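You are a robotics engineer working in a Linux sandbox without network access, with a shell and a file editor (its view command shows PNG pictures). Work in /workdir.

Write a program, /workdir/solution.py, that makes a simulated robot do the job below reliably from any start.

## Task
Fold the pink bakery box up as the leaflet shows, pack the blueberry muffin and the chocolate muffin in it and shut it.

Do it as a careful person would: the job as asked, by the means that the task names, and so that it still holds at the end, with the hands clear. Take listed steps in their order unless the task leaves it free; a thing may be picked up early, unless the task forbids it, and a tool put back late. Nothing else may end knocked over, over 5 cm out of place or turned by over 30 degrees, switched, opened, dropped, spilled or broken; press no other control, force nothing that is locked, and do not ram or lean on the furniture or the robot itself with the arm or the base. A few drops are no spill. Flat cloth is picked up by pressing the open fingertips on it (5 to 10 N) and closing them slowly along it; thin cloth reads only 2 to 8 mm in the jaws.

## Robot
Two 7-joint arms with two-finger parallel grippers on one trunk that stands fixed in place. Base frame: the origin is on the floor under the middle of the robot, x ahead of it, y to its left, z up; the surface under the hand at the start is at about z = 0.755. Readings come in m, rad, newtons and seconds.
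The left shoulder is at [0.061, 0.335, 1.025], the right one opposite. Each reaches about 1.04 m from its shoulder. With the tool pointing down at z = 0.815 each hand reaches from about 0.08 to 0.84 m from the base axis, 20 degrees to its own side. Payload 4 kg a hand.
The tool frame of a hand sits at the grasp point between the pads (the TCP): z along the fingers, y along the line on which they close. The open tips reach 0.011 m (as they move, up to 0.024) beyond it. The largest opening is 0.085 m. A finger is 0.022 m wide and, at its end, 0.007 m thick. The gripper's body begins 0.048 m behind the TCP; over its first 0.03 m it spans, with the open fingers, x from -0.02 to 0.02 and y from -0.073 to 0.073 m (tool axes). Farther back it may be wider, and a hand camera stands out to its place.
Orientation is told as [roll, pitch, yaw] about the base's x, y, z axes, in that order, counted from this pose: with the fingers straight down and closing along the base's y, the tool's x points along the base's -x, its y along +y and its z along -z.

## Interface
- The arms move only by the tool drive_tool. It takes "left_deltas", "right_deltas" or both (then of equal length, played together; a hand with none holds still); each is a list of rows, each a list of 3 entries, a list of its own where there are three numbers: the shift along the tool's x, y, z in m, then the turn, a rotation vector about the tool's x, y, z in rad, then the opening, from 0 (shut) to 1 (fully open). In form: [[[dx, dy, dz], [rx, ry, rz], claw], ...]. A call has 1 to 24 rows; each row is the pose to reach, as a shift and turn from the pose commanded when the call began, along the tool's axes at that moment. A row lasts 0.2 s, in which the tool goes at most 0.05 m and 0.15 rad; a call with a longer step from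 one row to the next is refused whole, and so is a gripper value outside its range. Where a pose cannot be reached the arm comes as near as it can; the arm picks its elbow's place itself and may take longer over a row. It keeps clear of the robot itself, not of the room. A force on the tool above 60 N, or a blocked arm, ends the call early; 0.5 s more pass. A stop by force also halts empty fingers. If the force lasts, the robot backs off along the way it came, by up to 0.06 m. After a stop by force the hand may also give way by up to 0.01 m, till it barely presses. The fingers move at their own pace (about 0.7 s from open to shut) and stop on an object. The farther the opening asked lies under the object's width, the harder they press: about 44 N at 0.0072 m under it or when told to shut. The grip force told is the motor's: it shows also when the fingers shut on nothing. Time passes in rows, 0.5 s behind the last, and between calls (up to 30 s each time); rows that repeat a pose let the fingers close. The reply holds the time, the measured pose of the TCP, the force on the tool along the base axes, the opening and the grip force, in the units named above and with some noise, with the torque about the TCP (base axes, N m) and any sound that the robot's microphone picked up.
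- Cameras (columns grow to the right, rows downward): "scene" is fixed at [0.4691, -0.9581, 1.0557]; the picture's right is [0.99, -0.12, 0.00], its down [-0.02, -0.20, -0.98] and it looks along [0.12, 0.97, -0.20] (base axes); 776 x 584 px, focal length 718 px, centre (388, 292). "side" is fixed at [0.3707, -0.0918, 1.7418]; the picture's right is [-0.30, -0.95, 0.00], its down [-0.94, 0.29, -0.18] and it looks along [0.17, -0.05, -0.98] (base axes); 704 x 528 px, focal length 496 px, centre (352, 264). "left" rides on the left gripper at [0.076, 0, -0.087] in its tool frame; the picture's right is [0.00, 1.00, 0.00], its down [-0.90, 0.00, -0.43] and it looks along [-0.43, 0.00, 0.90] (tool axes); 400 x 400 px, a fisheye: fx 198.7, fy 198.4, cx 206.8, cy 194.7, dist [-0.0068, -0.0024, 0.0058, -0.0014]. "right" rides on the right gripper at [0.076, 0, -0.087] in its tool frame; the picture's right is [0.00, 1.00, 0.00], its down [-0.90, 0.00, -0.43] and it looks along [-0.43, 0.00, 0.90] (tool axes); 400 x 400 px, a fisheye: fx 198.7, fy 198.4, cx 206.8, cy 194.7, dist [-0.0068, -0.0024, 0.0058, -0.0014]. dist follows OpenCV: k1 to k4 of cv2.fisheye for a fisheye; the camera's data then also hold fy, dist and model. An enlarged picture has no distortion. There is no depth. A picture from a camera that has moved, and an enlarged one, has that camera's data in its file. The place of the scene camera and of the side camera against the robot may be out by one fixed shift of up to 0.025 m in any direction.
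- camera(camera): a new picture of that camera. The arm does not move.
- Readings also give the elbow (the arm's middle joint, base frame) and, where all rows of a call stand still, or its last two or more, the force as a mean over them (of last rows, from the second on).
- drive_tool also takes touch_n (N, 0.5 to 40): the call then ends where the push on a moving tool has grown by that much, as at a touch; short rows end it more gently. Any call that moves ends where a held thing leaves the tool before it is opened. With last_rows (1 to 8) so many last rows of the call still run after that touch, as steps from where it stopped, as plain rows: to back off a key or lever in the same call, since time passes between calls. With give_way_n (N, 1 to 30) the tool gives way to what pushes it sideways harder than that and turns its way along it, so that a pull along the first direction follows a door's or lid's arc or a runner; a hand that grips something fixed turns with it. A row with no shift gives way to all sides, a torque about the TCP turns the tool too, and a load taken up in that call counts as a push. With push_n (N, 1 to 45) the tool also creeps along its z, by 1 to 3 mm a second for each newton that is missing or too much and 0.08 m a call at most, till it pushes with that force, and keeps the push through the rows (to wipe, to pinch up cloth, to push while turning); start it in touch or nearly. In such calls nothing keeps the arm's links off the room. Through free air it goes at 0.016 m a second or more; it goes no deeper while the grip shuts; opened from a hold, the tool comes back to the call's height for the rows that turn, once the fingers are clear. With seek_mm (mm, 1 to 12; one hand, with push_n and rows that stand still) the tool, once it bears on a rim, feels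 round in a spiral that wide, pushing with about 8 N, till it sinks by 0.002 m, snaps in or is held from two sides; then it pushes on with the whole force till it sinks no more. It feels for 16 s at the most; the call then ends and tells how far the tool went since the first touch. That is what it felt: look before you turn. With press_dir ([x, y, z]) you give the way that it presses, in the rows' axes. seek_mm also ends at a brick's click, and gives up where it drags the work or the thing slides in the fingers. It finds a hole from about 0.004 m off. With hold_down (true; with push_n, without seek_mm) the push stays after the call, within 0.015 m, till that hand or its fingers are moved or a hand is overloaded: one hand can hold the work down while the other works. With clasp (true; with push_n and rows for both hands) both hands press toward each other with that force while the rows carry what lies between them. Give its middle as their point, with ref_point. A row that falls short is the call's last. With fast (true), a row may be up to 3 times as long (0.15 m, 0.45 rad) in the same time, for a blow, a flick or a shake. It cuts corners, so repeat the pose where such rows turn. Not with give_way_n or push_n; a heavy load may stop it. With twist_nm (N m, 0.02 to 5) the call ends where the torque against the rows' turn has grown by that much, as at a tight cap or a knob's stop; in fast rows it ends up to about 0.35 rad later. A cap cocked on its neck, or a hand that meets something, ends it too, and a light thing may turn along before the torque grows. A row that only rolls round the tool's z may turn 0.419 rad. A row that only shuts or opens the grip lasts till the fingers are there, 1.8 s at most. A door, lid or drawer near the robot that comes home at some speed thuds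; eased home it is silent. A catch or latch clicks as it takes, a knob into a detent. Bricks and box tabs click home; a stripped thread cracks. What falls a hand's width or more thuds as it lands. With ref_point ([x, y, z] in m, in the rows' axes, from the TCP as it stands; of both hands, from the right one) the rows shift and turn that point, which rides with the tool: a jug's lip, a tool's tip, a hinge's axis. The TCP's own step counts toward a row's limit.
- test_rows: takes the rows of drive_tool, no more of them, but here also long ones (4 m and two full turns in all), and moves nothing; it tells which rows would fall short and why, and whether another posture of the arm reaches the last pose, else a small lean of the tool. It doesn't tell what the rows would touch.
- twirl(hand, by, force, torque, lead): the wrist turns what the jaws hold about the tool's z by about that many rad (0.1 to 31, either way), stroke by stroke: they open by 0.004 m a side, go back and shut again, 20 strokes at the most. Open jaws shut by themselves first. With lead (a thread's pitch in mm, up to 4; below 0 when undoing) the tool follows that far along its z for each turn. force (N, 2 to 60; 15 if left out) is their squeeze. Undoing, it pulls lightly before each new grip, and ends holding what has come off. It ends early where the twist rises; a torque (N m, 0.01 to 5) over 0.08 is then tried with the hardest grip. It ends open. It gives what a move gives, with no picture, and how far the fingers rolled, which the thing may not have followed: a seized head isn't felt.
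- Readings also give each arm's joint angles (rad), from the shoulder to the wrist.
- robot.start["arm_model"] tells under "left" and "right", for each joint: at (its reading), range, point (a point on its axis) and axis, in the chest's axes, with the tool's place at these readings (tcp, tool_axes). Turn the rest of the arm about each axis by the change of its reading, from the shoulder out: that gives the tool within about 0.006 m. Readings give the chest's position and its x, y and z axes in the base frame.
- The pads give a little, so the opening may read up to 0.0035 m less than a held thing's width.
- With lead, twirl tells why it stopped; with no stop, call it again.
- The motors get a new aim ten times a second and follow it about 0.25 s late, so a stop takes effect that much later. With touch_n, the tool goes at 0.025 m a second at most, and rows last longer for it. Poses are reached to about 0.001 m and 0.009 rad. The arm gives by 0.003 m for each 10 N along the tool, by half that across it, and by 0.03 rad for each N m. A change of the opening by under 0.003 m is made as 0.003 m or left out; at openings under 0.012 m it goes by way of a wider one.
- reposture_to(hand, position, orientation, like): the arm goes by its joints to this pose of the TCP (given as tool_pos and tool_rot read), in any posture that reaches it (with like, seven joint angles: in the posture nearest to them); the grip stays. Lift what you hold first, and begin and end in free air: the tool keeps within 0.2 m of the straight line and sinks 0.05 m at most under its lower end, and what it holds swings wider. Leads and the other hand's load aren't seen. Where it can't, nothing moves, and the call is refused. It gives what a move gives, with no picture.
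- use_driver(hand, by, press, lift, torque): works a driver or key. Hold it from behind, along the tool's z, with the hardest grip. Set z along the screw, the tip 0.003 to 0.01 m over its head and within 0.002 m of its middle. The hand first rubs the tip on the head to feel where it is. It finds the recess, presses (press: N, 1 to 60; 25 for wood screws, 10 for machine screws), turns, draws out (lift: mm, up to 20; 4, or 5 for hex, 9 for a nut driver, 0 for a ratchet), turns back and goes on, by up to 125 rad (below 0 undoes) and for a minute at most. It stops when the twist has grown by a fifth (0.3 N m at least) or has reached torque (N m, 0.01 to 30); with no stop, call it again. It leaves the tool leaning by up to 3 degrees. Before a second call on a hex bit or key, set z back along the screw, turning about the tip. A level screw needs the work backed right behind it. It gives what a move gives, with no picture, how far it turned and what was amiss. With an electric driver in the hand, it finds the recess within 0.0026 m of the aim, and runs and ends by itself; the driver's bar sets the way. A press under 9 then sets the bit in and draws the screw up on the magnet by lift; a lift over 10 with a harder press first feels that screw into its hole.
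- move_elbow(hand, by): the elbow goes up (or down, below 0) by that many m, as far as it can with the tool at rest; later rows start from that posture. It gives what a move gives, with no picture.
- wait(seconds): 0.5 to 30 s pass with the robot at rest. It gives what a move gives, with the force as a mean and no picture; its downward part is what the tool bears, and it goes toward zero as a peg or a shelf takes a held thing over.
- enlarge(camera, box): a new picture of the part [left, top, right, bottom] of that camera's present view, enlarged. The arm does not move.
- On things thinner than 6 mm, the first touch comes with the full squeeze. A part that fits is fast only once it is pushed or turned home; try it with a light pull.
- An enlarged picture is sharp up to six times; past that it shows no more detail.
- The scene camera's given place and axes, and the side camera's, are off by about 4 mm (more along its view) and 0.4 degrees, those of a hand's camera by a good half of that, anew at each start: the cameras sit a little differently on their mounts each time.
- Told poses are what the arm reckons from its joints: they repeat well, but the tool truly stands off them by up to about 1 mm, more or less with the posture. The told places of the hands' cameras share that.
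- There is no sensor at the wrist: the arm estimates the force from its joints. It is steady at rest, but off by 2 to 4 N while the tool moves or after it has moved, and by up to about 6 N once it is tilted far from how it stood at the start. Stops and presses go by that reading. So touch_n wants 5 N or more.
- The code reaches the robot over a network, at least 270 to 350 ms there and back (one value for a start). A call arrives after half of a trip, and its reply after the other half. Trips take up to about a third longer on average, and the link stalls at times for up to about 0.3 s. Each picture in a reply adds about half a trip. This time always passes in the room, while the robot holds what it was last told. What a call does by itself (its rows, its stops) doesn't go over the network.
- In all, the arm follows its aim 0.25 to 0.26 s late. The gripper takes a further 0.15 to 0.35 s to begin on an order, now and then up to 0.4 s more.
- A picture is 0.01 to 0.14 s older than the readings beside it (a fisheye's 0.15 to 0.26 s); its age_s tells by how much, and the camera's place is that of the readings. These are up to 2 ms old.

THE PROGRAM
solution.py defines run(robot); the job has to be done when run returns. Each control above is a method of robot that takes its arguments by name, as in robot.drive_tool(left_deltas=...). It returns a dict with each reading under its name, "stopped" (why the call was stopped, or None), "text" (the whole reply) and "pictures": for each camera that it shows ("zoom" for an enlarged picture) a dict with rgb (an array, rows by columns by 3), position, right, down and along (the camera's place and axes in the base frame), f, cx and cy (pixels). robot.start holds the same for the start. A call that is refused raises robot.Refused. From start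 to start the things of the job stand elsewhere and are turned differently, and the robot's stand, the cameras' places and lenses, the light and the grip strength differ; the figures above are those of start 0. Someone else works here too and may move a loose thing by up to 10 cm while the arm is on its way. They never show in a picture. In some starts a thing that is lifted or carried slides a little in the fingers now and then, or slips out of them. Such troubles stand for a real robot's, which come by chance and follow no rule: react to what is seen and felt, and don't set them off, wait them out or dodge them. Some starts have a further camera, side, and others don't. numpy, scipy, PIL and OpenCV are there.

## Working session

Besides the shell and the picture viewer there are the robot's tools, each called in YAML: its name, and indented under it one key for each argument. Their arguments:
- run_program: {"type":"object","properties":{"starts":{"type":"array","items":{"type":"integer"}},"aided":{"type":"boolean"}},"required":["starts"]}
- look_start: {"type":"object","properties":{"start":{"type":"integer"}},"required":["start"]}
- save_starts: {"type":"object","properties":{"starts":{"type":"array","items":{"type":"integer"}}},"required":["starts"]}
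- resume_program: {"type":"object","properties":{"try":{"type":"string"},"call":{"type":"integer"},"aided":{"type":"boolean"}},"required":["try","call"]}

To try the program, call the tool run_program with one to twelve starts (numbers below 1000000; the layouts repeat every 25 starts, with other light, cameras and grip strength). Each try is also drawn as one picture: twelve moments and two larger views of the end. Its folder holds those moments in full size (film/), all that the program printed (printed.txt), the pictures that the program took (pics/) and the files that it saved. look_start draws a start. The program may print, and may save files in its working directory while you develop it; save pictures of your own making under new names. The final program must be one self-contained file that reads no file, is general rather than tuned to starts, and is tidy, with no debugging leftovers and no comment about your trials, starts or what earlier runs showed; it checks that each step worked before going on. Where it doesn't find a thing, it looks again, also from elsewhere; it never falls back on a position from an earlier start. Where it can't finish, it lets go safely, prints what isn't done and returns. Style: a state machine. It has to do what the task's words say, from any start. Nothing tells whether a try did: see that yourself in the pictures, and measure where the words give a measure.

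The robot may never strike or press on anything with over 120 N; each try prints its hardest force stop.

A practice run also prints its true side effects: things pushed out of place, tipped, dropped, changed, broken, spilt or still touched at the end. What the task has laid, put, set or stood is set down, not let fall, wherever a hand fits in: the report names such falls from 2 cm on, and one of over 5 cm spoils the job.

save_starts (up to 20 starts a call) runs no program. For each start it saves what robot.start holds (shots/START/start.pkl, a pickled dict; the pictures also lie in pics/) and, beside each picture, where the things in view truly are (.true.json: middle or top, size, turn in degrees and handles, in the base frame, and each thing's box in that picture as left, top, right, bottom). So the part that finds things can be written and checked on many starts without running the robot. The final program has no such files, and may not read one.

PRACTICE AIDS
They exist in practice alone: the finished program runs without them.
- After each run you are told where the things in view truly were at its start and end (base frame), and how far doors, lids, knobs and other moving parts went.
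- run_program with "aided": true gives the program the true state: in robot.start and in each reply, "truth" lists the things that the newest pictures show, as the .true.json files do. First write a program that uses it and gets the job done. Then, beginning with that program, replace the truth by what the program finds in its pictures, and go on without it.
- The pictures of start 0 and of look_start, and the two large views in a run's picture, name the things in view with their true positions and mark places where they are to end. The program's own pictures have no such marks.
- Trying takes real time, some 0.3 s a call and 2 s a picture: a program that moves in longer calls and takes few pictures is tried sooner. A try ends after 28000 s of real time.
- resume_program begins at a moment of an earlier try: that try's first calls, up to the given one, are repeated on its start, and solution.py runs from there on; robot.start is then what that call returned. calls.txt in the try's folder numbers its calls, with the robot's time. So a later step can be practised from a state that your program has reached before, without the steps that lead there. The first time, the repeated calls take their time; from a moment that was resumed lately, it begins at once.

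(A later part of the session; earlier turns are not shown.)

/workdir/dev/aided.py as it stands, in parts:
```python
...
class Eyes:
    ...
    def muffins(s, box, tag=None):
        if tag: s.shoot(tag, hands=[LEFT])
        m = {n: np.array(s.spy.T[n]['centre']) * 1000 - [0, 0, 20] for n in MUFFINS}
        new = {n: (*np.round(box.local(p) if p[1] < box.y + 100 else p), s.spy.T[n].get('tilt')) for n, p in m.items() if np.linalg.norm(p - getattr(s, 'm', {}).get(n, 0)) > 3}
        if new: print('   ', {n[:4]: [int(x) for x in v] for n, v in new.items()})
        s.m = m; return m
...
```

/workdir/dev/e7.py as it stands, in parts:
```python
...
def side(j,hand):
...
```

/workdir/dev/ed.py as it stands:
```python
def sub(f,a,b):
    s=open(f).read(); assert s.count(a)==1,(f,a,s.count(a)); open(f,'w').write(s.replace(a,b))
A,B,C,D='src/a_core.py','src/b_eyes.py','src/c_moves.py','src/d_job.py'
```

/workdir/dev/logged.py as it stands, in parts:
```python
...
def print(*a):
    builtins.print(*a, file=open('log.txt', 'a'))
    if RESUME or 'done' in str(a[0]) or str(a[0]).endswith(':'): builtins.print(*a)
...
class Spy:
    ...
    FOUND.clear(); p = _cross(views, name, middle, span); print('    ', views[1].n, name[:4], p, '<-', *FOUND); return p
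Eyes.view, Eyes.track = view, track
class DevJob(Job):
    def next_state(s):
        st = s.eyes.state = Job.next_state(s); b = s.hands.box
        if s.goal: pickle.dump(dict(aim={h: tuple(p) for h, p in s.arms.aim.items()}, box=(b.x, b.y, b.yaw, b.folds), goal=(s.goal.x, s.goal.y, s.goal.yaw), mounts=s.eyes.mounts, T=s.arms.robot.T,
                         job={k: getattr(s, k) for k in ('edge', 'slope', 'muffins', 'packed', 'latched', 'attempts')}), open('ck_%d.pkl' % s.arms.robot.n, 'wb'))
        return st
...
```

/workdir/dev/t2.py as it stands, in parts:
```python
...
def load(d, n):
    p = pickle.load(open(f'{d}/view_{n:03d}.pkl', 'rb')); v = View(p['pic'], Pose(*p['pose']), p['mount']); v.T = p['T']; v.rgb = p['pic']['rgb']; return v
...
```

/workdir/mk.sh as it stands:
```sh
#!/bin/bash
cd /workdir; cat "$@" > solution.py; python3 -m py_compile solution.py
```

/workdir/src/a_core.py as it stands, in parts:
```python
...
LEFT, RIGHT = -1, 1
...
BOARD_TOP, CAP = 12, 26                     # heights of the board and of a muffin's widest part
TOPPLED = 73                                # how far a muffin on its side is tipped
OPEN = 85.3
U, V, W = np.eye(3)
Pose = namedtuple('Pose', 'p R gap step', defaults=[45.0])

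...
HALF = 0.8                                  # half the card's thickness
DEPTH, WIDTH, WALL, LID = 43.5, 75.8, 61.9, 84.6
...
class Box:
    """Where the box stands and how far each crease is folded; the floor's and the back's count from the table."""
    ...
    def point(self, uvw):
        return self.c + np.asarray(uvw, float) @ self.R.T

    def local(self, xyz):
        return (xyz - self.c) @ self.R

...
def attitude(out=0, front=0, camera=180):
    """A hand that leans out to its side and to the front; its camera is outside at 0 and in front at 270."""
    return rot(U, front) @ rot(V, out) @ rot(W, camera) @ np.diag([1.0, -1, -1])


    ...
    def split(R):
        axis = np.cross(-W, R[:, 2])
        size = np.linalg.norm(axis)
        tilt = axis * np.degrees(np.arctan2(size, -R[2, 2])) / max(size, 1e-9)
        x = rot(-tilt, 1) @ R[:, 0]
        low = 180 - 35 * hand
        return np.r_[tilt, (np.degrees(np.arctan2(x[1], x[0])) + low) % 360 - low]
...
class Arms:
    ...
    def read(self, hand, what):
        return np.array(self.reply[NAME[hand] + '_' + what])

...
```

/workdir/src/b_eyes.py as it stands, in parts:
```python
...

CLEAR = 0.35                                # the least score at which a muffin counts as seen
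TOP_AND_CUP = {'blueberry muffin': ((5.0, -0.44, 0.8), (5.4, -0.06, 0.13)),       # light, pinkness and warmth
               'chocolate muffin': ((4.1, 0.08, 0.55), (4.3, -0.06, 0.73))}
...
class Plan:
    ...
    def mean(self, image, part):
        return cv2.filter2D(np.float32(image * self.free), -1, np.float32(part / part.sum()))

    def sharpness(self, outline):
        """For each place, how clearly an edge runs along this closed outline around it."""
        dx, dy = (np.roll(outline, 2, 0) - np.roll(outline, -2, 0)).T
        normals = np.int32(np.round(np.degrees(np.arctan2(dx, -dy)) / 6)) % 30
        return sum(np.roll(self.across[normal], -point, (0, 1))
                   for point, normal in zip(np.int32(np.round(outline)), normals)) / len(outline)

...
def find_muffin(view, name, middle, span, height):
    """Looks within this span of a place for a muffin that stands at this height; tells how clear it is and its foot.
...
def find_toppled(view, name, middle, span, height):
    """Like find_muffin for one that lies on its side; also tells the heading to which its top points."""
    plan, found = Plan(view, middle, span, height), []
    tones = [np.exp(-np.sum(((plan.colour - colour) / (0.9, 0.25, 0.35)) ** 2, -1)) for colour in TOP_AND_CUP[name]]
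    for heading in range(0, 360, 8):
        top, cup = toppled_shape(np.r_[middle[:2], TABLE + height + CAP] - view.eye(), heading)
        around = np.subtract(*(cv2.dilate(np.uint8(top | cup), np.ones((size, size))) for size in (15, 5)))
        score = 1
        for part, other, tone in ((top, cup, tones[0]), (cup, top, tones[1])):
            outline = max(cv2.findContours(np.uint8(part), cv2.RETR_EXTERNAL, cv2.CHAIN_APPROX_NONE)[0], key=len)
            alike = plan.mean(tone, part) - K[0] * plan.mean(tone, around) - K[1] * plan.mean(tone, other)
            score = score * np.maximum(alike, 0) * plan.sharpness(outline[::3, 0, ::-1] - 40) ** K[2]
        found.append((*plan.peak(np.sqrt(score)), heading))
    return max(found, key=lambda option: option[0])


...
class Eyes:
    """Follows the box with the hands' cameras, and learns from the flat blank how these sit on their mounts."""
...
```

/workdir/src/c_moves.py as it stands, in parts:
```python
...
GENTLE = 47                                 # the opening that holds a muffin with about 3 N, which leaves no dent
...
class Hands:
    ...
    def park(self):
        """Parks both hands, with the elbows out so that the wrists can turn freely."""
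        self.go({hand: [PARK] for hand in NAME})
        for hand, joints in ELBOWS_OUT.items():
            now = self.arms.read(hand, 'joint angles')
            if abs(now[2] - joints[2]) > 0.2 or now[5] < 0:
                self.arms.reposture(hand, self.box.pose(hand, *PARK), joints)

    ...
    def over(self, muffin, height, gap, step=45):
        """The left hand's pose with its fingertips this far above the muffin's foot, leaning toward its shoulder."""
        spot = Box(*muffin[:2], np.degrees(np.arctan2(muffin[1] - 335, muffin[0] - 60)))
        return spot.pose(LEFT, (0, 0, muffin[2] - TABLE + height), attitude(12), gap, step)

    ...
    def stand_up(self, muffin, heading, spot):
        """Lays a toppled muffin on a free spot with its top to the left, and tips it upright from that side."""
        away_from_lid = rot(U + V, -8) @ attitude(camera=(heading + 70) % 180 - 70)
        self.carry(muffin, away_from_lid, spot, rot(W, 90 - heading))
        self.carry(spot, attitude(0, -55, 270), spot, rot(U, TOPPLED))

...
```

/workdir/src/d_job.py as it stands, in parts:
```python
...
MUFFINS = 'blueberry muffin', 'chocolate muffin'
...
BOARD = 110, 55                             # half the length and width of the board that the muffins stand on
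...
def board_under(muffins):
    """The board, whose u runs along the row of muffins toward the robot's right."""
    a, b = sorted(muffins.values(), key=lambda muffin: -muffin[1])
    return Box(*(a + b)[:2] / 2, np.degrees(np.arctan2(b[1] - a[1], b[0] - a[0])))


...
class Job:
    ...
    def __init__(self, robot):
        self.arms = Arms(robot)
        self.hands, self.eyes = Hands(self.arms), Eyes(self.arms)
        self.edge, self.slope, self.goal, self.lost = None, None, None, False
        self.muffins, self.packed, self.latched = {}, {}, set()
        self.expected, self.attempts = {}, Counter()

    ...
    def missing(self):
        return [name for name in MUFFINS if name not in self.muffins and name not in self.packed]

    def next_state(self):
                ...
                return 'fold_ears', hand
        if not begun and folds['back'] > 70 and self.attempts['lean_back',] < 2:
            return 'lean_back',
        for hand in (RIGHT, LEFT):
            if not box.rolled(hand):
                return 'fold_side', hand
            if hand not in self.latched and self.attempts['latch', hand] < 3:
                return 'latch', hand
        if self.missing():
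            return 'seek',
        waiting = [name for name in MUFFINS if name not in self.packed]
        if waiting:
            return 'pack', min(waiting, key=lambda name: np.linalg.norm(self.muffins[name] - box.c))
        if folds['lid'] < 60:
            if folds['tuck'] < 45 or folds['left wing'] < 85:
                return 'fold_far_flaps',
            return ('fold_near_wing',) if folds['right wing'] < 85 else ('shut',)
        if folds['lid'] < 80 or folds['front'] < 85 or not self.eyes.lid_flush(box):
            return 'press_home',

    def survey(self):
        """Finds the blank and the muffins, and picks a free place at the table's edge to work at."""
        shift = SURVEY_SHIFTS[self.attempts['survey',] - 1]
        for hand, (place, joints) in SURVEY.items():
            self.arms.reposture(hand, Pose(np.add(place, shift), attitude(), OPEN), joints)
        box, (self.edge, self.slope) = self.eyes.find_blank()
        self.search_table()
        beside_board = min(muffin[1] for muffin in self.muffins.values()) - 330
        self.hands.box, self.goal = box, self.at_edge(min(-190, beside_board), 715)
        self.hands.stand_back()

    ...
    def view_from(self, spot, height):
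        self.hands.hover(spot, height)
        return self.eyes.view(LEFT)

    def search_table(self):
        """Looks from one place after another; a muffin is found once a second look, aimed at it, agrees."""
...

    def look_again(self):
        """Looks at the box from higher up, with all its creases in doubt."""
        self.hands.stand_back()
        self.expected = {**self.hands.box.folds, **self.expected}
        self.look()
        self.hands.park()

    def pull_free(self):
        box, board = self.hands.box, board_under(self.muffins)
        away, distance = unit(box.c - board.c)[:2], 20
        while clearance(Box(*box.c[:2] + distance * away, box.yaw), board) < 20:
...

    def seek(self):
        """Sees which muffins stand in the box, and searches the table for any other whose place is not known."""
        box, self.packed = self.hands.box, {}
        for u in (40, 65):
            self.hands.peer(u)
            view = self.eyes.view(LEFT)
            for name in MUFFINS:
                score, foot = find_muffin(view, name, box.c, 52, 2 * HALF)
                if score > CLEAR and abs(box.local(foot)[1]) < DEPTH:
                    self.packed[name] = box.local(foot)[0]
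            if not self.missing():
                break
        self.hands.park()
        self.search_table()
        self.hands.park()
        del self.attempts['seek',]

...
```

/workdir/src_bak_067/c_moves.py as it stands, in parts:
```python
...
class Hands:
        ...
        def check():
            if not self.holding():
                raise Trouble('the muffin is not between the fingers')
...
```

```bash
cd /workdir && ls dev; for f in x8 x9 x11; do echo "## $f"; cat dev/$f.py; done; cat dev/sum.sh; ls runs | tail -30
```

```text
aided.py
card.pkl
core.py
des.py
des2.py
dj.py
dry.py
dry2.py
e1.py
e10.py
e11.py
e12.py
e13.py
e14.py
e15.py
e16.py
e2.py
e3.py
e4.py
e5.py
e6.py
e7.py
e8.py
e9.py
ed.py
ed2.py
ed3.py
ed4.py
edges.pkl
ends.py
harness.py
jt.py
lib0.py
lib1.py
logged.py
model.py
muf.pkl
ov.py
sum.sh
sw2.py
swiv.py
t1.py
t2.py
t3.py
tidy1.py
v0.py
v1.py
v2.py
v3.py
v4.py
v5.py
v6.py
w0.py
w1.py
w2.py
w3.py
w4.py
w5.py
w6.py
w7.py
w8.py
w9.py
x1.py
x10.py
x11.py
x2.py
x3.py
x4.py
x5.py
x6.py
x7.py
x8.py
x9.py
## x8
def run(robot):
    j, report = resumed(robot, ('063_start54', 110)); H = j.hands
    j.lost = True
    j.muffins['blueberry muffin'] = j.muffins['blueberry muffin'] + (60, 70, 0)
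    j.muffins['chocolate muffin'] = j.muffins['chocolate muffin'] + (60, 190, 0)
    old, n = H.pack, [0]
    def pack(muffin, place):
        n[0] += 1
        if n[0] == 1: return old(muffin + (-85, 0, 0), place)
        if n[0] == 2:
            go = H.go
            def once(ways, check=None, **k):
                H.go = go; go({LEFT: ways[LEFT][:2]}, check); raise Trouble('injected stop while carrying')
            H.go = once
        return old(muffin, place)
    H.pack = pack
    j.run(); report('end')
## x9
def gather(ck, seed, rounds):
    def run(robot):
        j, report = resumed(robot, ck); H = j.hands; spy = j.arms.robot; rng = np.random.default_rng(seed)
        def tell(tag, name):
            spy.fresh = {}; j.arms.call('camera', camera='left'); t = spy.T[name]
            print(tag, name[:4], name in spy.fresh, np.array(t['centre']) * 1000, 'yaw', t['yaw'], 'tilt', t['tilt'])
        homes = dict(j.muffins); box = H.box
        for i in range(rounds):
            name = MUFFINS[i % 2]; home = homes[name]
            near = min(homes, key=lambda n: np.linalg.norm(homes[n] - box.c))
            spot = box.point((rng.uniform(-200, -125), rng.uniform(-20, 40), 0)); heading = rng.uniform(0, 360)
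            camera = (heading + 70) % 180 - 70
            try:
                H.carry(home, rot(U, TOPPLED) @ attitude(0, -55, 270), home, rot(U, -TOPPLED))
                R = rot(U + V, -8) @ attitude(camera=camera)
                H.carry(home, rot(W, 90 - heading) @ R, spot, rot(W, heading - 90))
                ns = []
                for d in ((0, 0), (-50, 40), (-20, 100), (-60, -60), (30, 200)):
                    v = j.view_from(spot + (*d, 0), 200); ns.append(v.n)
                tell('lying', name); print('   spot', spot, 'heading', round(heading), ns, *find_toppled(j.eyes.seen[0], name, spot, 30, 0))
                pickle.dump(dict(name=name, spot=spot, heading=heading, ns=ns), open('case_%d.pkl' % i, 'wb'))
                t = np.array(spy.T[name]['centre']) * 1000
                H.stand_up(np.r_[t[:2] + 6 * np.array([cos(heading), sin(heading)]), TABLE], heading, home)
                j.view_from(home, 120); tell('stood', name)
            except Trouble as e:
                print('TROUBLE', e); H.retreat(); break
    return run
## x11
class Gather(DevJob):
    def pack(j, first):
        H = j.hands; spy = j.arms.robot; box = H.box; homes = dict(j.muffins)
        rng = np.random.default_rng(int(abs(spy.start['left_tool_pos'][0]) * 1e4))
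        def truth(name):
            j.arms.call('camera', camera='left'); return spy.T[name]
        def views(i, name, spot, heading, offsets):
            ns = [j.view_from(spot + (*d, 0), 200).n for d in offsets]
            pickle.dump(dict(name=name, spot=spot, heading=heading, ns=ns, box=(box.x, box.y, box.yaw, box.folds)), open('case_%d.pkl' % i, 'wb'))
        def topple(home, spot, heading):
            H.carry(home, rot(U, TOPPLED) @ attitude(0, -55, 270), home, rot(U, -TOPPLED))
            R = rot(U + V, -8) @ attitude(camera=(heading + 70) % 180 - 70)
            H.carry(home, rot(W, 90 - heading) @ R, spot, rot(W, heading - 90))
        second = [n for n in MUFFINS if n != first][0]
        for i, name in enumerate((first, first, second, second)):
            home = homes[name]; heading = rng.uniform(0, 360)
            spot = box.point((rng.uniform(-200, -120), rng.uniform(-15, 40), 0))
            topple(home, spot, heading)
            views(i, name, spot, heading, ((0, 0), (-50, 40), (-20, 100), (-70, -30)))
            t = np.array(truth(name)['centre']) * 1000
            H.stand_up(np.r_[t[:2] + 6 * np.array([cos(heading), sin(heading)]), TABLE], heading, home)
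            j.view_from(home, 120); t = truth(name); builtins.print(name[:4], round(heading), 'stood', t['tilt'], end='; ')
            if i in (1, 3):
                h = np.degrees(np.arctan2(home[1] - 335, home[0] - 60)) + 180 * rng.integers(2)
                if i == 3 or rng.random() < 0.5:
                    topple(home, home, h); views(10 + i, name, home, h, ((0, 0), (-50, 40), (-20, 100)))
                    H.pack(home, 29 if i == 1 else -29); views(20 + i, name, box.c + 2 * W, None, ((-50, 40), (-80, 70), (-20, 60)))
                    for u in (40, 65): H.peer(u); j.eyes.view(LEFT)
                else: H.pack(home, 29)
                H.park()
        raise SystemExit
def run(robot):
    try: Gather(Spy(robot)).run()
    except SystemExit: pass
#!/bin/bash
# one line per run: the states in order, troubles, lowest agreement, last estimate
for r in /workdir/runs/$1_*; do echo "== $(basename $r): $(grep -o '^\[[0-9]*\] t=[0-9]* [a-z_]*' $r/log.txt | awk '{print $3}' | sed 's/fold_//;s/_.*//' | tr '\n' ' ') minag $(grep -o 'ag=[0-9.]*' $r/log.txt | sort | head -1)"; grep -E '^[a-z_]*: |LOST|thud|None' $r/log.txt | cut -c1-200; grep -E '^\[.* (shut|press_home) ' $r/log.txt | cut -c1-150; done
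066_start201
066_start202
066_start203
066_start204
066_start205
066_start206
066_start207
066_start208
066_start209
066_start210
066_start211
067_start212
067_start213
067_start214
067_start215
067_start216
067_start217
067_start218
067_start219
067_start220
067_start221
067_start222
067_start223
068_start53
069_start200
069_start204
069_start207
069_start209
069_start211
069_start213
```

```bash
cd /workdir && cp -r src src_bak_069 && PYTHONPATH=dev python3 - <<'EOF'
from ed import *
sub(B,"""            alike = plan.mean(tone, part) - K[0] * plan.mean(tone, around) - K[1] * plan.mean(tone, other)
            score = score * np.maximum(alike, 0) * plan.sharpness(outline[::3, 0, ::-1] - 40) ** K[2]
""","""            alike = plan.mean(tone, part) - plan.mean(tone, around) / 2 - plan.mean(tone, other) / 4
            score = score * np.maximum(alike, 0) * plan.sharpness(outline[::3, 0, ::-1] - 40) ** 2
""")
sub(B,"""CLEAR = 0.35                                # the least score at which a muffin counts as seen
""","""CLEAR, FAINT = 0.35, 0.11                   # the least scores at which a standing and a toppled muffin count as seen
""")
sub(D,"""        self.muffins, self.packed, self.latched = {}, {}, set()
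""","""        self.muffins, self.homes, self.toppled, self.packed, self.latched = {}, {}, {}, {}, set()
""")
sub(D,"""        return [name for name in MUFFINS if name not in self.muffins and name not in self.packed]
""","""        return [name for name in MUFFINS if name not in {**self.muffins, **self.toppled, **self.packed}]
""")
sub(D,"""        if self.missing():
            return 'seek',
""","""        if self.missing():
            return 'seek',
        if self.toppled:
            return 'stand_up', min(self.toppled)
""")
sub(D,"""        self.search_table()
        beside_board""","""        self.search_table()
        self.homes = dict(self.muffins)
        beside_board""")
sub(D,"""    def look_again(self):
""","""    def search_way(self, name):
        \"\"\"Looks along the way from the box to where the muffin stood, for one that has fallen on its side.\"\"\"
        board, start, end = board_under(self.homes), self.hands.box.point((-130, 15, 0)), self.homes[name]
        for spot in np.linspace(start, end, 2 + int(np.linalg.norm(end - start) / 120)):
            score, guess, _ = find_toppled(self.view_from(spot + (-50, 40, 0), 200), name, spot, 100, BOARD_TOP / 2)
            if score > FAINT:
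                view, height = self.view_from(guess, 200), BOARD_TOP * all(np.abs(board.local(guess)[:2]) < BOARD)
                score, place, heading = find_toppled(view, name, guess, 25, height)
                standing = find_muffin(view, name, place, 10, height)[0] > 0.5
                if score > FAINT and np.linalg.norm((place - guess)[:2]) < 10 and not standing:
                    self.toppled[name] = place, heading
                    return

    def look_again(self):
""")
sub(D,"""    def seek(self):
        \"\"\"Sees which muffins stand in the box, and searches the table for any other whose place is not known.\"\"\"
""","""    def stand_up(self, name):
        \"\"\"Stands a toppled muffin up on the nearest free one of the places where the two stood.\"\"\"
        muffin, heading = self.toppled.pop(name)
        spot = min(self.homes.values(), key=lambda home: (
            any(np.linalg.norm(home - other) < 70 for other in self.muffins.values()), np.linalg.norm(home - SHOULDER)))
        self.hands.stand_up(muffin, heading, spot)
        self.hands.park()
        self.muffins[name] = spot

    def seek(self):
        \"\"\"Sees which muffins are in the box, and searches the table for any other whose place is not known.\"\"\"
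""")
sub(D,"""        self.hands.park()
        self.search_table()
""","""        self.hands.park()
        for name in self.missing():
            self.search_way(name)
        self.search_table()
""")
sub(A,"""OPEN = 85.3
""","""OPEN = 85.3
SHOULDER = 60, 335, 1025                    # the left one
""")
sub(C,"np.arctan2(muffin[1] - 335, muffin[0] - 60)","np.arctan2(muffin[1] - SHOULDER[1], muffin[0] - SHOULDER[0])")
EOF
awk 'length>120{print FILENAME": "FNR}' src/*.py; cat dev/t2.py; cat dev/t3.py; cat runs/067_start220/printed.txt | tail -30; ls runs/067_start220; grep -n . runs/067_start220/calls.txt | tail -75 | head -30 | cut -c1-200
```

```text
import json, time, glob, pickle, os, sys
from PIL import Image
exec(open('src/a_core.py').read()); exec(open('src/b_eyes.py').read())
np.set_printoptions(precision=1, suppress=True, linewidth=200)
def load(d, n):
    p = pickle.load(open(f'{d}/view_{n:03d}.pkl', 'rb')); v = View(p['pic'], Pose(*p['pose']), p['mount']); v.T = p['T']; v.rgb = p['pic']['rgb']; return v
def cases():
    for f in sorted(glob.glob('runs/06[89]_*/case_*.pkl')):
        c = pickle.load(open(f, 'rb')); d = os.path.dirname(f); c['id'] = d[-3:] + '/' + os.path.basename(f)[5:-4]; c['d'] = d
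        c['views'] = [load(d, n) for n in c['ns']]; t = c['views'][-1].T[c['name']]
        c['c'] = np.array(t['centre']) * 1000; c['tilt'] = t['tilt']; c['h'] = round(c['c'][2] - 23.3 - TABLE)
        if t['tilt'] > 60: yield c
if __name__ == '__main__':
    ims = []; stats = {}
    for c in cases():
        v = c['views'][1 if c['heading'] is not None else 0]
        ims.append(np.clip(sample(v.rgb, v.project(Plan(v, c['c'], 20, c['h']).grid)) * 1.3, 0, 255).astype(np.uint8)[::-1, ::-1])
        if c['heading'] is not None:
            mid = c['c'][:2] + 6 * np.array([cos(c['heading']), sin(c['heading'])]); p = Plan(v, mid, 0, c['h'])
            top, cup = toppled_shape(np.r_[mid, TABLE + c['h'] + CAP] - v.eye(), c['heading'])
            around = ~cv2.dilate(np.uint8(top | cup), np.ones((7, 7))).astype(bool)
            stats.setdefault(c['name'], []).append(np.r_[[np.median(p.colour[m], 0) for m in (top, cup, around)]].ravel())
    for k, s in stats.items():
        print(k, len(s)); print(np.array2string(np.percentile(s, (0, 50, 100), axis=0), precision=2))
    ims += [0 * ims[0]] * (-len(ims) % 12)
    Image.fromarray(np.vstack([np.hstack(ims[i:i + 12]) for i in range(0, len(ims), 12)])).save('pics/cases.png')
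import sys; args = sys.argv[1:]
src = open('dev/t2.py').read().split("if __name__")[0]; exec(src)
from multiprocessing import Pool
cv2.setNumThreads(1)
CS = list(cases())
def one(a):
    global K
    i, K = a; c = CS[i]; out = []; inbox = c['heading'] is None
    mid = c['c'][:2] + (0 if inbox else 6 * np.array([cos(c['heading']), sin(c['heading'])]))
    other = [n for n in TOP_AND_CUP if n != c['name']][0]
    for k, v in enumerate(c['views'][:3]):
        off = np.abs(v.eye()[:2] - mid).max()
        s, p, h = find_toppled(v, c['name'], v.eye(), 100, 6)
        if off < 90: out.append(('wide', c['id'], c['name'][:4], inbox, s, np.linalg.norm(p[:2] - mid), 0))
        t = v.T[other]
        if t['tilt'] < 30:
            s, p, h = find_toppled(v, other, v.eye(), 100, 6); out.append(('neg', c['id'], other[:4], np.linalg.norm(p[:2] - np.array(t['centre'][:2]) * 1000) < 30, s, 0, 0))
        if k < 2:
            s, p, h = find_toppled(v, c['name'], mid + (4, -3), 25, c['h'])
            out.append(('near', c['id'], c['name'][:4], inbox, s, np.linalg.norm(p[:2] - mid), 0 if inbox else abs((h - c['heading'] + 180) % 360 - 180)))
            s, p = find_muffin(v, c['name'], mid, 25, c['h']); out.append(('up', c['id'], c['name'][:4], inbox, s, 0, 0))
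    return out
for K in eval(args[0]):
    with Pool() as P: R = sum(P.map(one, [(i, K) for i in range(len(CS))]), [])
    print('K', K)
    for kind in ('wide', 'near', 'neg', 'up'):
        for name in ('choc', 'blue'):
            for flag in (False, True):
                r = np.array([x[4:] for x in R if x[0] == kind and x[2] == name and x[3] == flag], float)
                if not len(r): continue
                line = f'  {kind} {name} {flag} n={len(r)} score {np.array2string(np.percentile(r[:, 0], (0, 10, 50, 90, 100)), precision=2)}'
                if kind in ('wide', 'near'): line += f' pos {np.percentile(r[:, 1], (50, 90, 100))} head {np.percentile(r[:, 2], (50, 90, 100))}'
                if kind != 'up' or len(args) > 1: print(line)
pack: the muffin is not between the fingers
seek: not in sight: chocolate muffin
seek: not in sight: chocolate muffin
seek: not in sight: chocolate muffin
seek: not in sight: chocolate muffin
seek: not in sight: chocolate muffin
seek: not in sight: chocolate muffin
not done: the chocolate muffin is not packed; the box is not shut; gave up at the step seek
calls.txt
film
film.png
pics
printed.txt
solution.py
205:205 497.4 s drive_tool
206:206 497.7 s camera
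207:207 500.1 s drive_tool
208:208 500.4 s camera
209:209 503.0 s drive_tool
210:210 503.4 s camera
211:211 505.6 s drive_tool
212:212 507.9 s drive_tool
213:213 508.2 s camera
214:214 508.8 s camera
215:215 510.9 s drive_tool
216:216 511.3 s camera
217:217 512.8 s drive_tool
218:218 513.2 s camera
219:219 515.9 s drive_tool
220:220 518.8 s drive_tool
221:221 519.2 s camera
222:222 521.3 s drive_tool
223:223 521.7 s camera
224:224 524.1 s drive_tool
225:225 524.5 s camera
226:226 526.7 s drive_tool
227:227 527.1 s camera
228:228 529.5 s drive_tool
229:229 530.0 s camera
230:230 531.6 s drive_tool
231:231 532.0 s camera
232:232 533.6 s drive_tool
233:233 536.0 s drive_tool
234:234 536.4 s camera
```

```bash
cd /workdir && cat > dev/t4.py <<'EOF'
exec(open('dev/t2.py').read().split("if __name__")[0])
from multiprocessing import Pool
cv2.setNumThreads(1)
def one(f):
    d, n = os.path.dirname(f), int(f[-7:-4])
    p = pickle.load(open(f, 'rb'))
    if p['hand'] != LEFT: return []
    cks = sorted(int(x.split('_')[-1][:-4]) for x in glob.glob(d + '/ck_*.pkl')); cks = [c for c in cks if c <= n]
    if not cks: return []
    box = Box(*pickle.load(open(f'{d}/ck_{cks[-1]}.pkl', 'rb'))['box']); l = box.local(p['pose'][0])
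    if not (-75 < l[0] < -35 and abs(l[1]) < 6 and 130 < l[2] < 160 and abs(p['pose'][2] - 75) < 4): return []
    v = load(d, n); out = []
    for name in TOP_AND_CUP:
        t = v.T.get(name); kind = '?'
        if t:
            c = box.local(np.array(t['centre']) * 1000); inside = abs(c[0]) < 70 and abs(c[1]) < 44
            kind = 'out' if not inside else 'lying' if t['tilt'] > 50 else 'up'
        a, pa = find_muffin(v, name, box.c, 52, 1.6); b, pb, h = find_toppled(v, name, box.c, 52, 1.6)
        out.append((kind, name[:4], round(float(a), 2), round(float(b), 2), box.local(pb)[:2].round(), d[5:], n))
    return out
fs = [f for r in ('064', '065', '068', '069') for f in glob.glob(f'runs/{r}_*/view_*.pkl')]
with Pool() as P: R = sum(P.map(one, fs, chunksize=8), [])
import itertools
for k, g in itertools.groupby(sorted(R, key=lambda r: r[:4]), key=lambda r: r[:2]):
    g = list(g); print(k, len(g), 'up', np.percentile([r[2] for r in g], (0, 50, 100)).round(2).tolist(), 'top', np.percentile([r[3] for r in g], (0, 10, 50, 90, 100)).round(2).tolist())
    if k[0] == 'lying': print('   ', [(r[2], r[3]) for r in g])
EOF
time python3 dev/t4.py
```

```text
('?', 'blue') 24 up [0.0, 0.92, 0.98] top [0.0, 0.01, 0.02, 0.06, 0.07]
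('?', 'choc') 24 up [0.08, 0.68, 0.79] top [0.04, 0.04, 0.1, 0.19, 0.2]
('lying', 'blue') 8 up [0.01, 0.02, 0.06] top [0.21, 0.29, 0.43, 0.54, 0.56]
    [(0.01, 0.32), (0.01, 0.38), (0.02, 0.48), (0.02, 0.53), (0.02, 0.56), (0.03, 0.5), (0.06, 0.21), (0.06, 0.37)]
('lying', 'choc') 10 up [0.28, 0.34, 0.65] top [0.12, 0.16, 0.28, 0.31, 0.35]
    [(0.28, 0.31), (0.29, 0.27), (0.32, 0.28), (0.33, 0.26), (0.33, 0.26), (0.34, 0.29), (0.35, 0.3), (0.4, 0.35), (0.51, 0.16), (0.65, 0.12)]
('out', 'blue') 8 up [0.0, 0.0, 0.0] top [0.01, 0.01, 0.01, 0.01, 0.01]
('out', 'choc') 11 up [0.07, 0.08, 0.12] top [0.03, 0.04, 0.04, 0.04, 0.04]
('up', 'blue') 8 up [0.89, 0.96, 0.98] top [0.03, 0.03, 0.04, 0.04, 0.04]
('up', 'choc') 3 up [0.69, 0.69, 0.73] top [0.14, 0.14, 0.15, 0.16, 0.16]
real	0m39.556s
user	1m12.529s
sys	0m0.674s
```

```bash
cd /workdir && for r in runs/05[5-9]_* runs/06[0-7]_*; do f=$r/log.txt; [ -f $f ] || f=$r/printed.txt; g=$(grep -E '^pack: |left the tool|thud' $f | cut -c1-170 | head -4); [ -n "$g" ] && echo "== $r" && echo "$g"; done; ls -d runs/05[5-9]_* runs/06[0-7]_* | wc -l
```

```text
== runs/058_start3
  TXT 135 ['stopped in row 6 (left hand): the held thing left the tool; the commanded pose is now the measured one']
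  TXT 136 ['stopped in row 1 (left hand): the held thing left the tool; the commanded pose is now the measured one']
  TXT 226 ['stopped in row 6 (left hand): the held thing left the tool; the commanded pose is now the measured one']
== runs/058_start5
  TXT 131 ['stopped in row 6 (left hand): the held thing left the tool; the commanded pose is now the measured one']
  TXT 177 ['stopped in row 6 (left hand): the held thing left the tool; the commanded pose is now the measured one']
== runs/058_start6
  TXT 133 ['stopped in row 6 (left hand): the held thing left the tool; the commanded pose is now the measured one']
  TXT 179 ['stopped in row 6 (left hand): the held thing left the tool; the commanded pose is now the measured one']
== runs/058_start8
  TXT 104 ['stopped in row 23 (left hand): the held thing left the tool; the commanded pose is now the measured one']
== runs/059_start11
  TXT 139 ['stopped in row 3 (left hand): the held thing left the tool; the commanded pose is now the measured one']
  TXT 182 ['stopped in row 6 (left hand): the held thing left the tool; the commanded pose is now the measured one']
== runs/059_start12
  TXT 182 ['stopped in row 5 (left hand): the held thing left the tool; the commanded pose is now the measured one']
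== runs/059_start14
  TXT 170 ['stopped in row 24 (left hand): the held thing left the tool; the commanded pose is now the measured one']
== runs/059_start16
  TXT 191 ['stopped in row 6 (left hand): the held thing left the tool; the commanded pose is now the measured one']
== runs/059_start17
  TXT 137 ['stopped in row 6 (left hand): the held thing left the tool; the commanded pose is now the measured one']
  TXT 205 ['stopped in row 6 (left hand): the held thing left the tool; the commanded pose is now the measured one']
== runs/059_start19
  TXT 179 ['stopped in row 6 (left hand): the held thing left the tool; the commanded pose is now the measured one']
== runs/059_start20
  TXT 113 ['stopped in row 6 (left hand): the held thing left the tool; the commanded pose is now the measured one']
== runs/059_start21
  TXT 179 ['stopped in row 6 (left hand): the held thing left the tool; the commanded pose is now the measured one']
== runs/059_start24
  TXT 102 ['stopped in row 16 (left hand): the held thing left the tool; the commanded pose is now the measured one']
== runs/061_start50
  TXT 112 ['stopped in row 6 (left hand): the held thing left the tool; the commanded pose is now the measured one']
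  TXT 180 ['stopped in row 5 (left hand): the held thing left the tool; the commanded pose is now the measured one']
== runs/061_start52
  TXT 226 ['stopped in row 6 (left hand): the held thing left the tool; the commanded pose is now the measured one']
== runs/061_start59
  TXT 184 ['stopped in row 6 (left hand): the held thing left the tool; the commanded pose is now the measured one']
== runs/061_start60
  TXT 87 ['stopped in row 21 (right hand): the held thing left the tool; the commanded pose is now the measured one']
  TXT 186 ['stopped in row 6 (left hand): the held thing left the tool; the commanded pose is now the measured one']
== runs/061_start63
  TXT 115 ['stopped in row 6 (left hand): the held thing left the tool; the commanded pose is now the measured one']
  TXT 116 ['stopped in row 1 (left hand): the held thing left the tool; the commanded pose is now the measured one']
  TXT 138 ['stopped in row 6 (left hand): the held thing left the tool; the commanded pose is now the measured one']
== runs/061_start65
  TXT 179 ['stopped in row 6 (left hand): the held thing left the tool; the commanded pose is now the measured one']
== runs/061_start68
  TXT 105 ['stopped in row 14 (left hand): the held thing left the tool; the commanded pose is now the measured one']
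  TXT 188 ['stopped in row 6 (left hand): the held thing left the tool; the commanded pose is now the measured one']
== runs/061_start72
  TXT 118 ['stopped in row 6 (left hand): the held thing left the tool; the commanded pose is now the measured one']
== runs/063_start82
  TXT 145 ['stopped in row 6 (left hand): the held thing left the tool; the commanded pose is now the measured one']
  TXT 193 ['stopped in row 6 (left hand): the held thing left the tool; the commanded pose is now the measured one']
== runs/064_start54
pack: the muffin is no longer there
pack: the muffin is not between the fingers
pack: injected stop while carrying
pack: the muffin is no longer there
== runs/065_start53
  TXT 188 ['stopped in row 6 (left hand): the held thing left the tool; the commanded pose is now the measured one']
== runs/065_start55
  TXT 183 ['stopped in row 6 (left hand): the held thing left the tool; the commanded pose is now the measured one']
== runs/065_start56
  TXT 100 ['stopped in row 21 (left hand): the held thing left the tool; the commanded pose is now the measured one']
== runs/065_start58
  TXT 190 ['stopped in row 6 (left hand): the held thing left the tool; the commanded pose is now the measured one']
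== runs/065_start61
  TXT 143 ['stopped in row 6 (left hand): the held thing left the tool; the commanded pose is now the measured one']
  TXT 144 ['stopped in row 1 (left hand): the held thing left the tool; the commanded pose is now the measured one']
  TXT 192 ['stopped in row 5 (left hand): the held thing left the tool; the commanded pose is now the measured one']
== runs/065_start66
  TXT 195 ['stopped in row 5 (left hand): the held thing left the tool; the commanded pose is now the measured one']
== runs/065_start67
  TXT 106 ['stopped in row 14 (left hand): the held thing left the tool; the commanded pose is now the measured one']
  TXT 146 ['stopped in row 1 (left hand): the held thing left the tool; the commanded pose is now the measured one']
== runs/065_start69
  TXT 116 ['stopped in row 6 (left hand): the held thing left the tool; the commanded pose is now the measured one']
  TXT 185 ['stopped in row 6 (left hand): the held thing left the tool; the commanded pose is now the measured one']
== runs/065_start71
  TXT 116 ['stopped in row 6 (left hand): the held thing left the tool; the commanded pose is now the measured one']
  TXT 185 ['stopped in row 6 (left hand): the held thing left the tool; the commanded pose is now the measured one']
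== runs/065_start74
  TXT 122 ['stopped in row 6 (left hand): the held thing left the tool; the commanded pose is now the measured one']
== runs/067_start220
pack: the muffin is not between the fingers
73
```

```bash
cd /workdir && PYTHONPATH=dev python3 - <<'EOF'
from ed import *
sub(D,"""            for name in MUFFINS:
                score, foot = find_muffin(view, name, box.c, 52, 2 * HALF)
                if score > CLEAR and abs(box.local(foot)[1]) < DEPTH:
                    self.packed[name] = box.local(foot)[0]
""","""            for finder, least in ((find_muffin, CLEAR), (find_toppled, FAINT)):
                for name in self.missing():
                    score, foot = finder(view, name, box.c, 52, 2 * HALF)[:2]
                    if score > least and abs(box.local(foot)[1]) < DEPTH:
                        self.packed[name] = box.local(foot)[0]
""")
sub('dev/logged.py',"Eyes.view, Eyes.track = view, track\n","""_toppled = find_toppled
def find_toppled(v, name, middle, span, height):
    r = _toppled(v, name, middle, span, height); print('     toppled', v.n, name[:4], span, height, f'{r[0]:.2f}', r[1], r[2]); return r
Eyes.view, Eyes.track = view, track
""")
sub('dev/logged.py',"('edge', 'slope', 'muffins', 'packed',","('edge', 'slope', 'muffins', 'homes', 'toppled', 'packed',")
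EOF
cat > dev/x12.py <<'EOF'
def run(robot):
    """Lets the muffin go at a random moment of the carry: first try of each muffin."""
    spy = Spy(robot); j = DevJob(spy); H = j.hands
    rng = np.random.default_rng(int(abs(spy.start['left_tool_pos'][0]) * 1e5))
    old, n = H.pack, [0]
    def pack(muffin, place):
        n[0] += 1
        if n[0] in (1, 3):
            go = H.go
            def once(ways, check=None, **k):
                H.go = go; R = attitude(12); f = rng.uniform(0.3, 1); u = 165 - 30 * f - rng.uniform(0, 25) * (f > 0.8); w = 46 + 50 * f
                lean = attitude(12 + rng.uniform(-25, 25), rng.uniform(-35, 35))
                go({LEFT: [ways[LEFT][0], ((u, 0, w), lean, GENTLE, 20), ((u, 0, w), lean, 62), ((u, 0, w), lean, 62), ((u, 0, w), lean, 62), ((u - 10, 0, 110), R, 62), ((100, 0, 110), R, GENTLE)]})
                print('DROP at', round(u), round(w)); check()
            H.go = once
        return old(muffin, place)
    H.pack = pack
    j.run()
EOF
./mk.sh src/a_core.py src/b_eyes.py src/c_moves.py src/d_job.py dev/logged.py && echo ok
```

```text
ok
```

run_program:
  starts: [220]

```text
start 220: the program ran to its end; ended at 563 s after 196 calls; force stops 0; side effects: none; picture: runs/070_start220/film.png
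truly, at the start (base frame, m): pink bakery box middle [0.471, -0.134, 0.756], turned -104.0 degrees; blueberry muffin middle [0.486, 0.162, 0.787], turned 85.0 degrees; pink bakery box inside top [0.474, -0.135, 0.757], turned -104.0 degrees; chocolate muffin middle [0.586, 0.154, 0.787], turned 125.0 degrees; pink bakery box back wall middle [0.543, -0.152, 0.756], turned to -0.0 degrees (shut 90.0, open 0.0); muffin board middle [0.536, 0.158, 0.761], turned -95.0 degrees; pink bakery box right back ear middle [0.519, -0.241, 0.756], turned to 0.0 degrees (shut 90.0, open 0.0); pink bakery box right outer wall middle [0.445, -0.238, 0.756], turned to -0.0 degrees (shut 90.0, open 0.0); pink bakery box lid middle [0.614, -0.17, 0.756], turned to -0.0 degrees (shut 90.0, open 0.0); pink bakery box right lid wing middle [0.592, -0.257, 0.756], turned to 0.0 degrees (shut 90.0, open 0.0); pink bakery box right wall top middle [0.437, -0.271, 0.756], turned to -0.0 degrees (shut 90.0, open 0.0); pink bakery box left back ear middle [0.563, -0.062, 0.756], turned to 0.0 degrees (shut 90.0, open 0.0); pink bakery box front wall middle [0.399, -0.117, 0.756], turned to 0.0 degrees (shut 90.0, open 0.0); pink bakery box right front ear middle [0.378, -0.206, 0.756], turned to -0.0 degrees (shut 90.0, open 0.0); pink bakery box right inner wall middle [0.429, -0.302, 0.756], turned to -0.0 degrees (shut 90.0, open 0.0); pink bakery box left outer wall middle [0.496, -0.03, 0.756], turned to -0.0 degrees (shut 90.0, open 0.0)
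truly, at the end (base frame, m): pink bakery box middle [0.414, -0.19, 0.756], turned -88.0 degrees; blueberry muffin middle [0.431, -0.219, 0.777], turned 17.0 degrees; pink bakery box inside top [0.418, -0.19, 0.757], turned -88.0 degrees; chocolate muffin middle [0.427, -0.16, 0.777], turned 56.0 degrees; pink bakery box right wall top middle [0.416, -0.264, 0.818], turned to 89.3 degrees (shut 90.0, open 0.0); pink bakery box left wall top middle [0.412, -0.116, 0.818], turned to 87.4 degrees (shut 90.0, open 0.0); pink bakery box right outer wall middle [0.416, -0.266, 0.787], turned to 89.6 degrees (shut 90.0, open 0.0); pink bakery box left outer wall middle [0.412, -0.114, 0.787], turned to 89.6 degrees (shut 90.0, open 0.0); pink bakery box right front ear middle [0.391, -0.264, 0.785], turned to 89.3 degrees (shut 90.0, open 0.0); pink bakery box left front ear middle [0.387, -0.117, 0.785], turned to 89.3 degrees (shut 90.0, open 0.0); pink bakery box right inner wall middle [0.416, -0.261, 0.788], turned to 90.0 degrees (shut 90.0, open 0.0); pink bakery box right lid wing middle [0.417, -0.255, 0.793], turned to 95.8 degrees (shut 90.0, open 0.0); pink bakery box left inner wall middle [0.412, -0.119, 0.788], turned to 91.9 degrees (shut 90.0, open 0.0); pink bakery box left lid wing middle [0.413, -0.125, 0.793], turned to 95.6 degrees (shut 90.0, open 0.0); pink bakery box left back ear middle [0.436, -0.116, 0.785], turned to 89.4 degrees (shut 90.0, open 0.0); pink bakery box right back ear middle [0.441, -0.263, 0.785], turned to 89.4 degrees (shut 90.0, open 0.0)
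truly, parts that move: pink bakery box back wall turns from 90 (shut) to 0 (open) degrees: -0 at the start, -0 to 146.3 on the way, 91.2 at the end; pink bakery box right back ear turns from 90 (shut) to 0 (open) degrees: 0 at the start, -19.2 to 154.2 on the way, 89.4 at the end; pink bakery box right outer wall turns from 90 (shut) to 0 (open) degrees: -0 at the start, -0 to 90.4 on the way, 89.6 at the end; pink bakery box lid turns from 90 (shut) to 0 (open) degrees: -0 at the start, -3.5 to 91.5 on the way, 91.5 at the end; pink bakery box right lid wing turns from 90 (shut) to 0 (open) degrees: 0 at the start, -0.5 to 163.3 on the way, 95.8 at the end; pink bakery box right wall top turns from 90 (shut) to 0 (open) degrees: -0 at the start, -0 to 89.3 on the way, 89.3 at the end; pink bakery box left back ear turns from 90 (shut) to 0 (open) degrees: 0 at the start, -19.2 to 155 on the way, 89.4 at the end; pink bakery box front wall turns from 90 (shut) to 0 (open) degrees: 0 at the start, 0 to 152.9 on the way, 89.2 at the end
done
```

```bash
cd /workdir && tail -32 runs/070_start220/log.txt | cut -c1-190
```

```text
     10 choc [587.6 158.  767. ] <- 0.82 [586.6 158. ] 0.86 [587.6 158. ] 0.82 [592.6 156. ] 0.87 [587.6 156. ]
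[13] t=19 survey [ 472.3 -134.1 -103.8] [-4.   0.8] ag=0.98  (0s)
[18] t=31 place [ 415.6 -188.2  -90.3] [-1.9  5.4] ag=0.99  (0s)
   reposture 25 left [-0.482, 0.983, -1.292, 2.131, 0.857, 0.284, 0.377]
[27] t=66 lift_lid [ 416.1 -188.2  -90.2] [0.1 0.5] ag=0.98 flo=31 bac=-0 (1s)
[37] t=105 fold_back [ 415.6 -187.6  -89.2] [-0.7 -0.5] ag=0.96 flo=1 fro=-2 bac=86 lid=-2 lbe=-8 rbe=-8 (2s)
   reposture 44 left [-0.475, 0.963, -1.278, 2.149, 0.888, 0.257, 0.325]
[46] t=146 fold_front [ 416.7 -187.8  -90.1] [0.3 1.1] ag=0.97 fro=90 lfe=-19 rfe=-20 (2s)
[57] t=188 fold_ears -1 [ 417.  -187.7  -90.2] [-0.1  0.2] ag=0.97 fro=83 bac=79 lfe=86 lbe=93 (1s)
[68] t=230 fold_ears 1 [ 417.2 -187.5  -90.2] [-0.2  0.2] ag=0.98 rfe=95 rbe=93 (1s)
[75] t=250 lean_back [ 417.4 -186.9  -90.3] [-0.5  0.3] ag=0.97 fro=90 bac=64 (1s)
  TXT 87 ['heard: click']
[93] t=304 fold_side 1 [ 418.3 -186.3  -90.3] [-0.6  0.8] ag=0.97 bac=67 rfe=89 rbe=89 (0s)
  TXT 105 ['heard: click']
[111] t=358 fold_side -1 [ 419.4 -185.1  -90.4] [-1.2  1.1] ag=0.97 lfe=89 lbe=89 (0s)
     113 blue 0.85 [486.6 164.  767. ]
     115 blue [486.6 163.  767. ] <- 0.85 [486.6 164. ] 0.76 [486.6 163. ] 0.80 [483.6 161. ] 0.69 [483.6 163. ]
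  TXT 117 ['stopped in row 6 (left hand): the held thing left the tool; the commanded pose is now the measured one']
[127] t=390 pack blueberry muffin [ 421.8 -185.1  -89.8] [-0.1  2.4] ag=0.96  (0s)
     129 blue 0.97 [ 437.8 -214.1  756.6]
[133] t=398 seek [ 421.8 -185.3  -89.8] [0.2 0. ] ag=0.97  (0s)
     135 choc 0.84 [585.6 156.  767. ]
     137 choc [586.6 155.  767. ] <- 0.84 [585.6 156. ] 0.87 [586.6 155. ] 0.83 [582.6 152. ] 0.85 [583.6 156. ]
[148] t=426 pack chocolate muffin [ 423.2 -184.3  -90.8] [-0.9  1.3] ag=0.97  (0s)
     150 blue 0.97 [ 438.2 -213.3  756.6]
     150 choc 0.72 [ 438.2 -155.3  756.6]
[154] t=434 seek [ 423.2 -184.1  -90.8] [-0.2 -0. ] ag=0.97  (0s)
[173] t=493 fold_far_flaps [ 415.6 -189.7  -90.2] [-0.3  5.4] ag=0.99 bac=91 lid=-1 tuc=68 lw=94 (2s)
[183] t=525 fold_near_wing [ 415.4 -189.6  -90. ] [-0.1 -0.2] ag=0.99 bac=89 tuc=67 rw=96 (1s)
  TXT 186 ['stopped in row 6 (left hand): the held thing left the tool; the commanded pose is now the measured one']
[195] t=559 shut [ 415.9 -190.   -88.1] [0.4 0.5] ag=0.99 fro=90 bac=90 lid=90 tuc=81 (2s)
done
```

View /workdir/runs/070_start220/film.png

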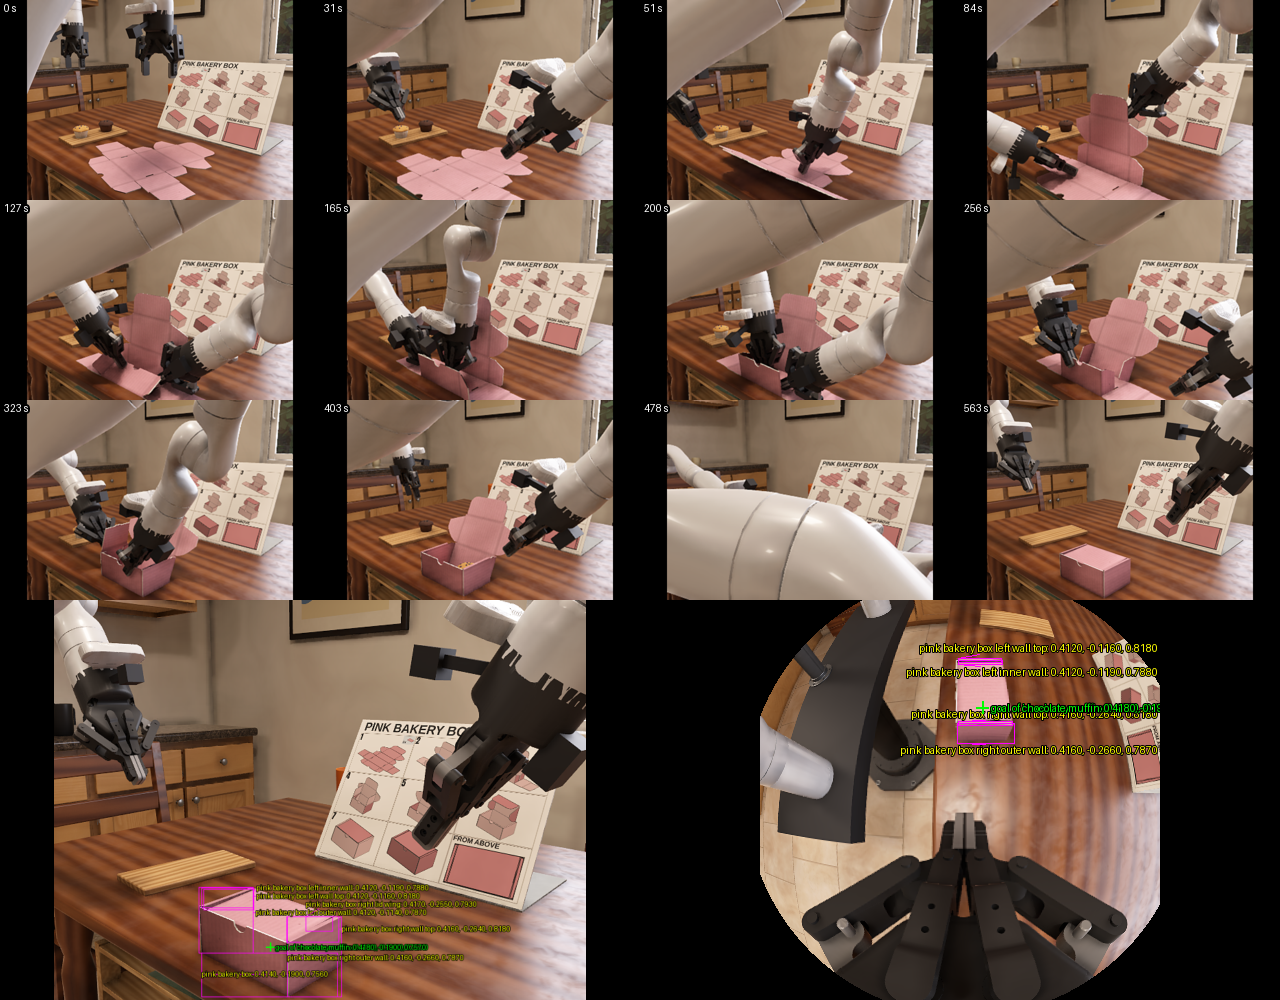

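```bash
cd /workdir && ./mk.sh src/a_core.py src/b_eyes.py src/c_moves.py src/d_job.py dev/logged.py dev/x12.py && echo ok
```

```text
ok
```

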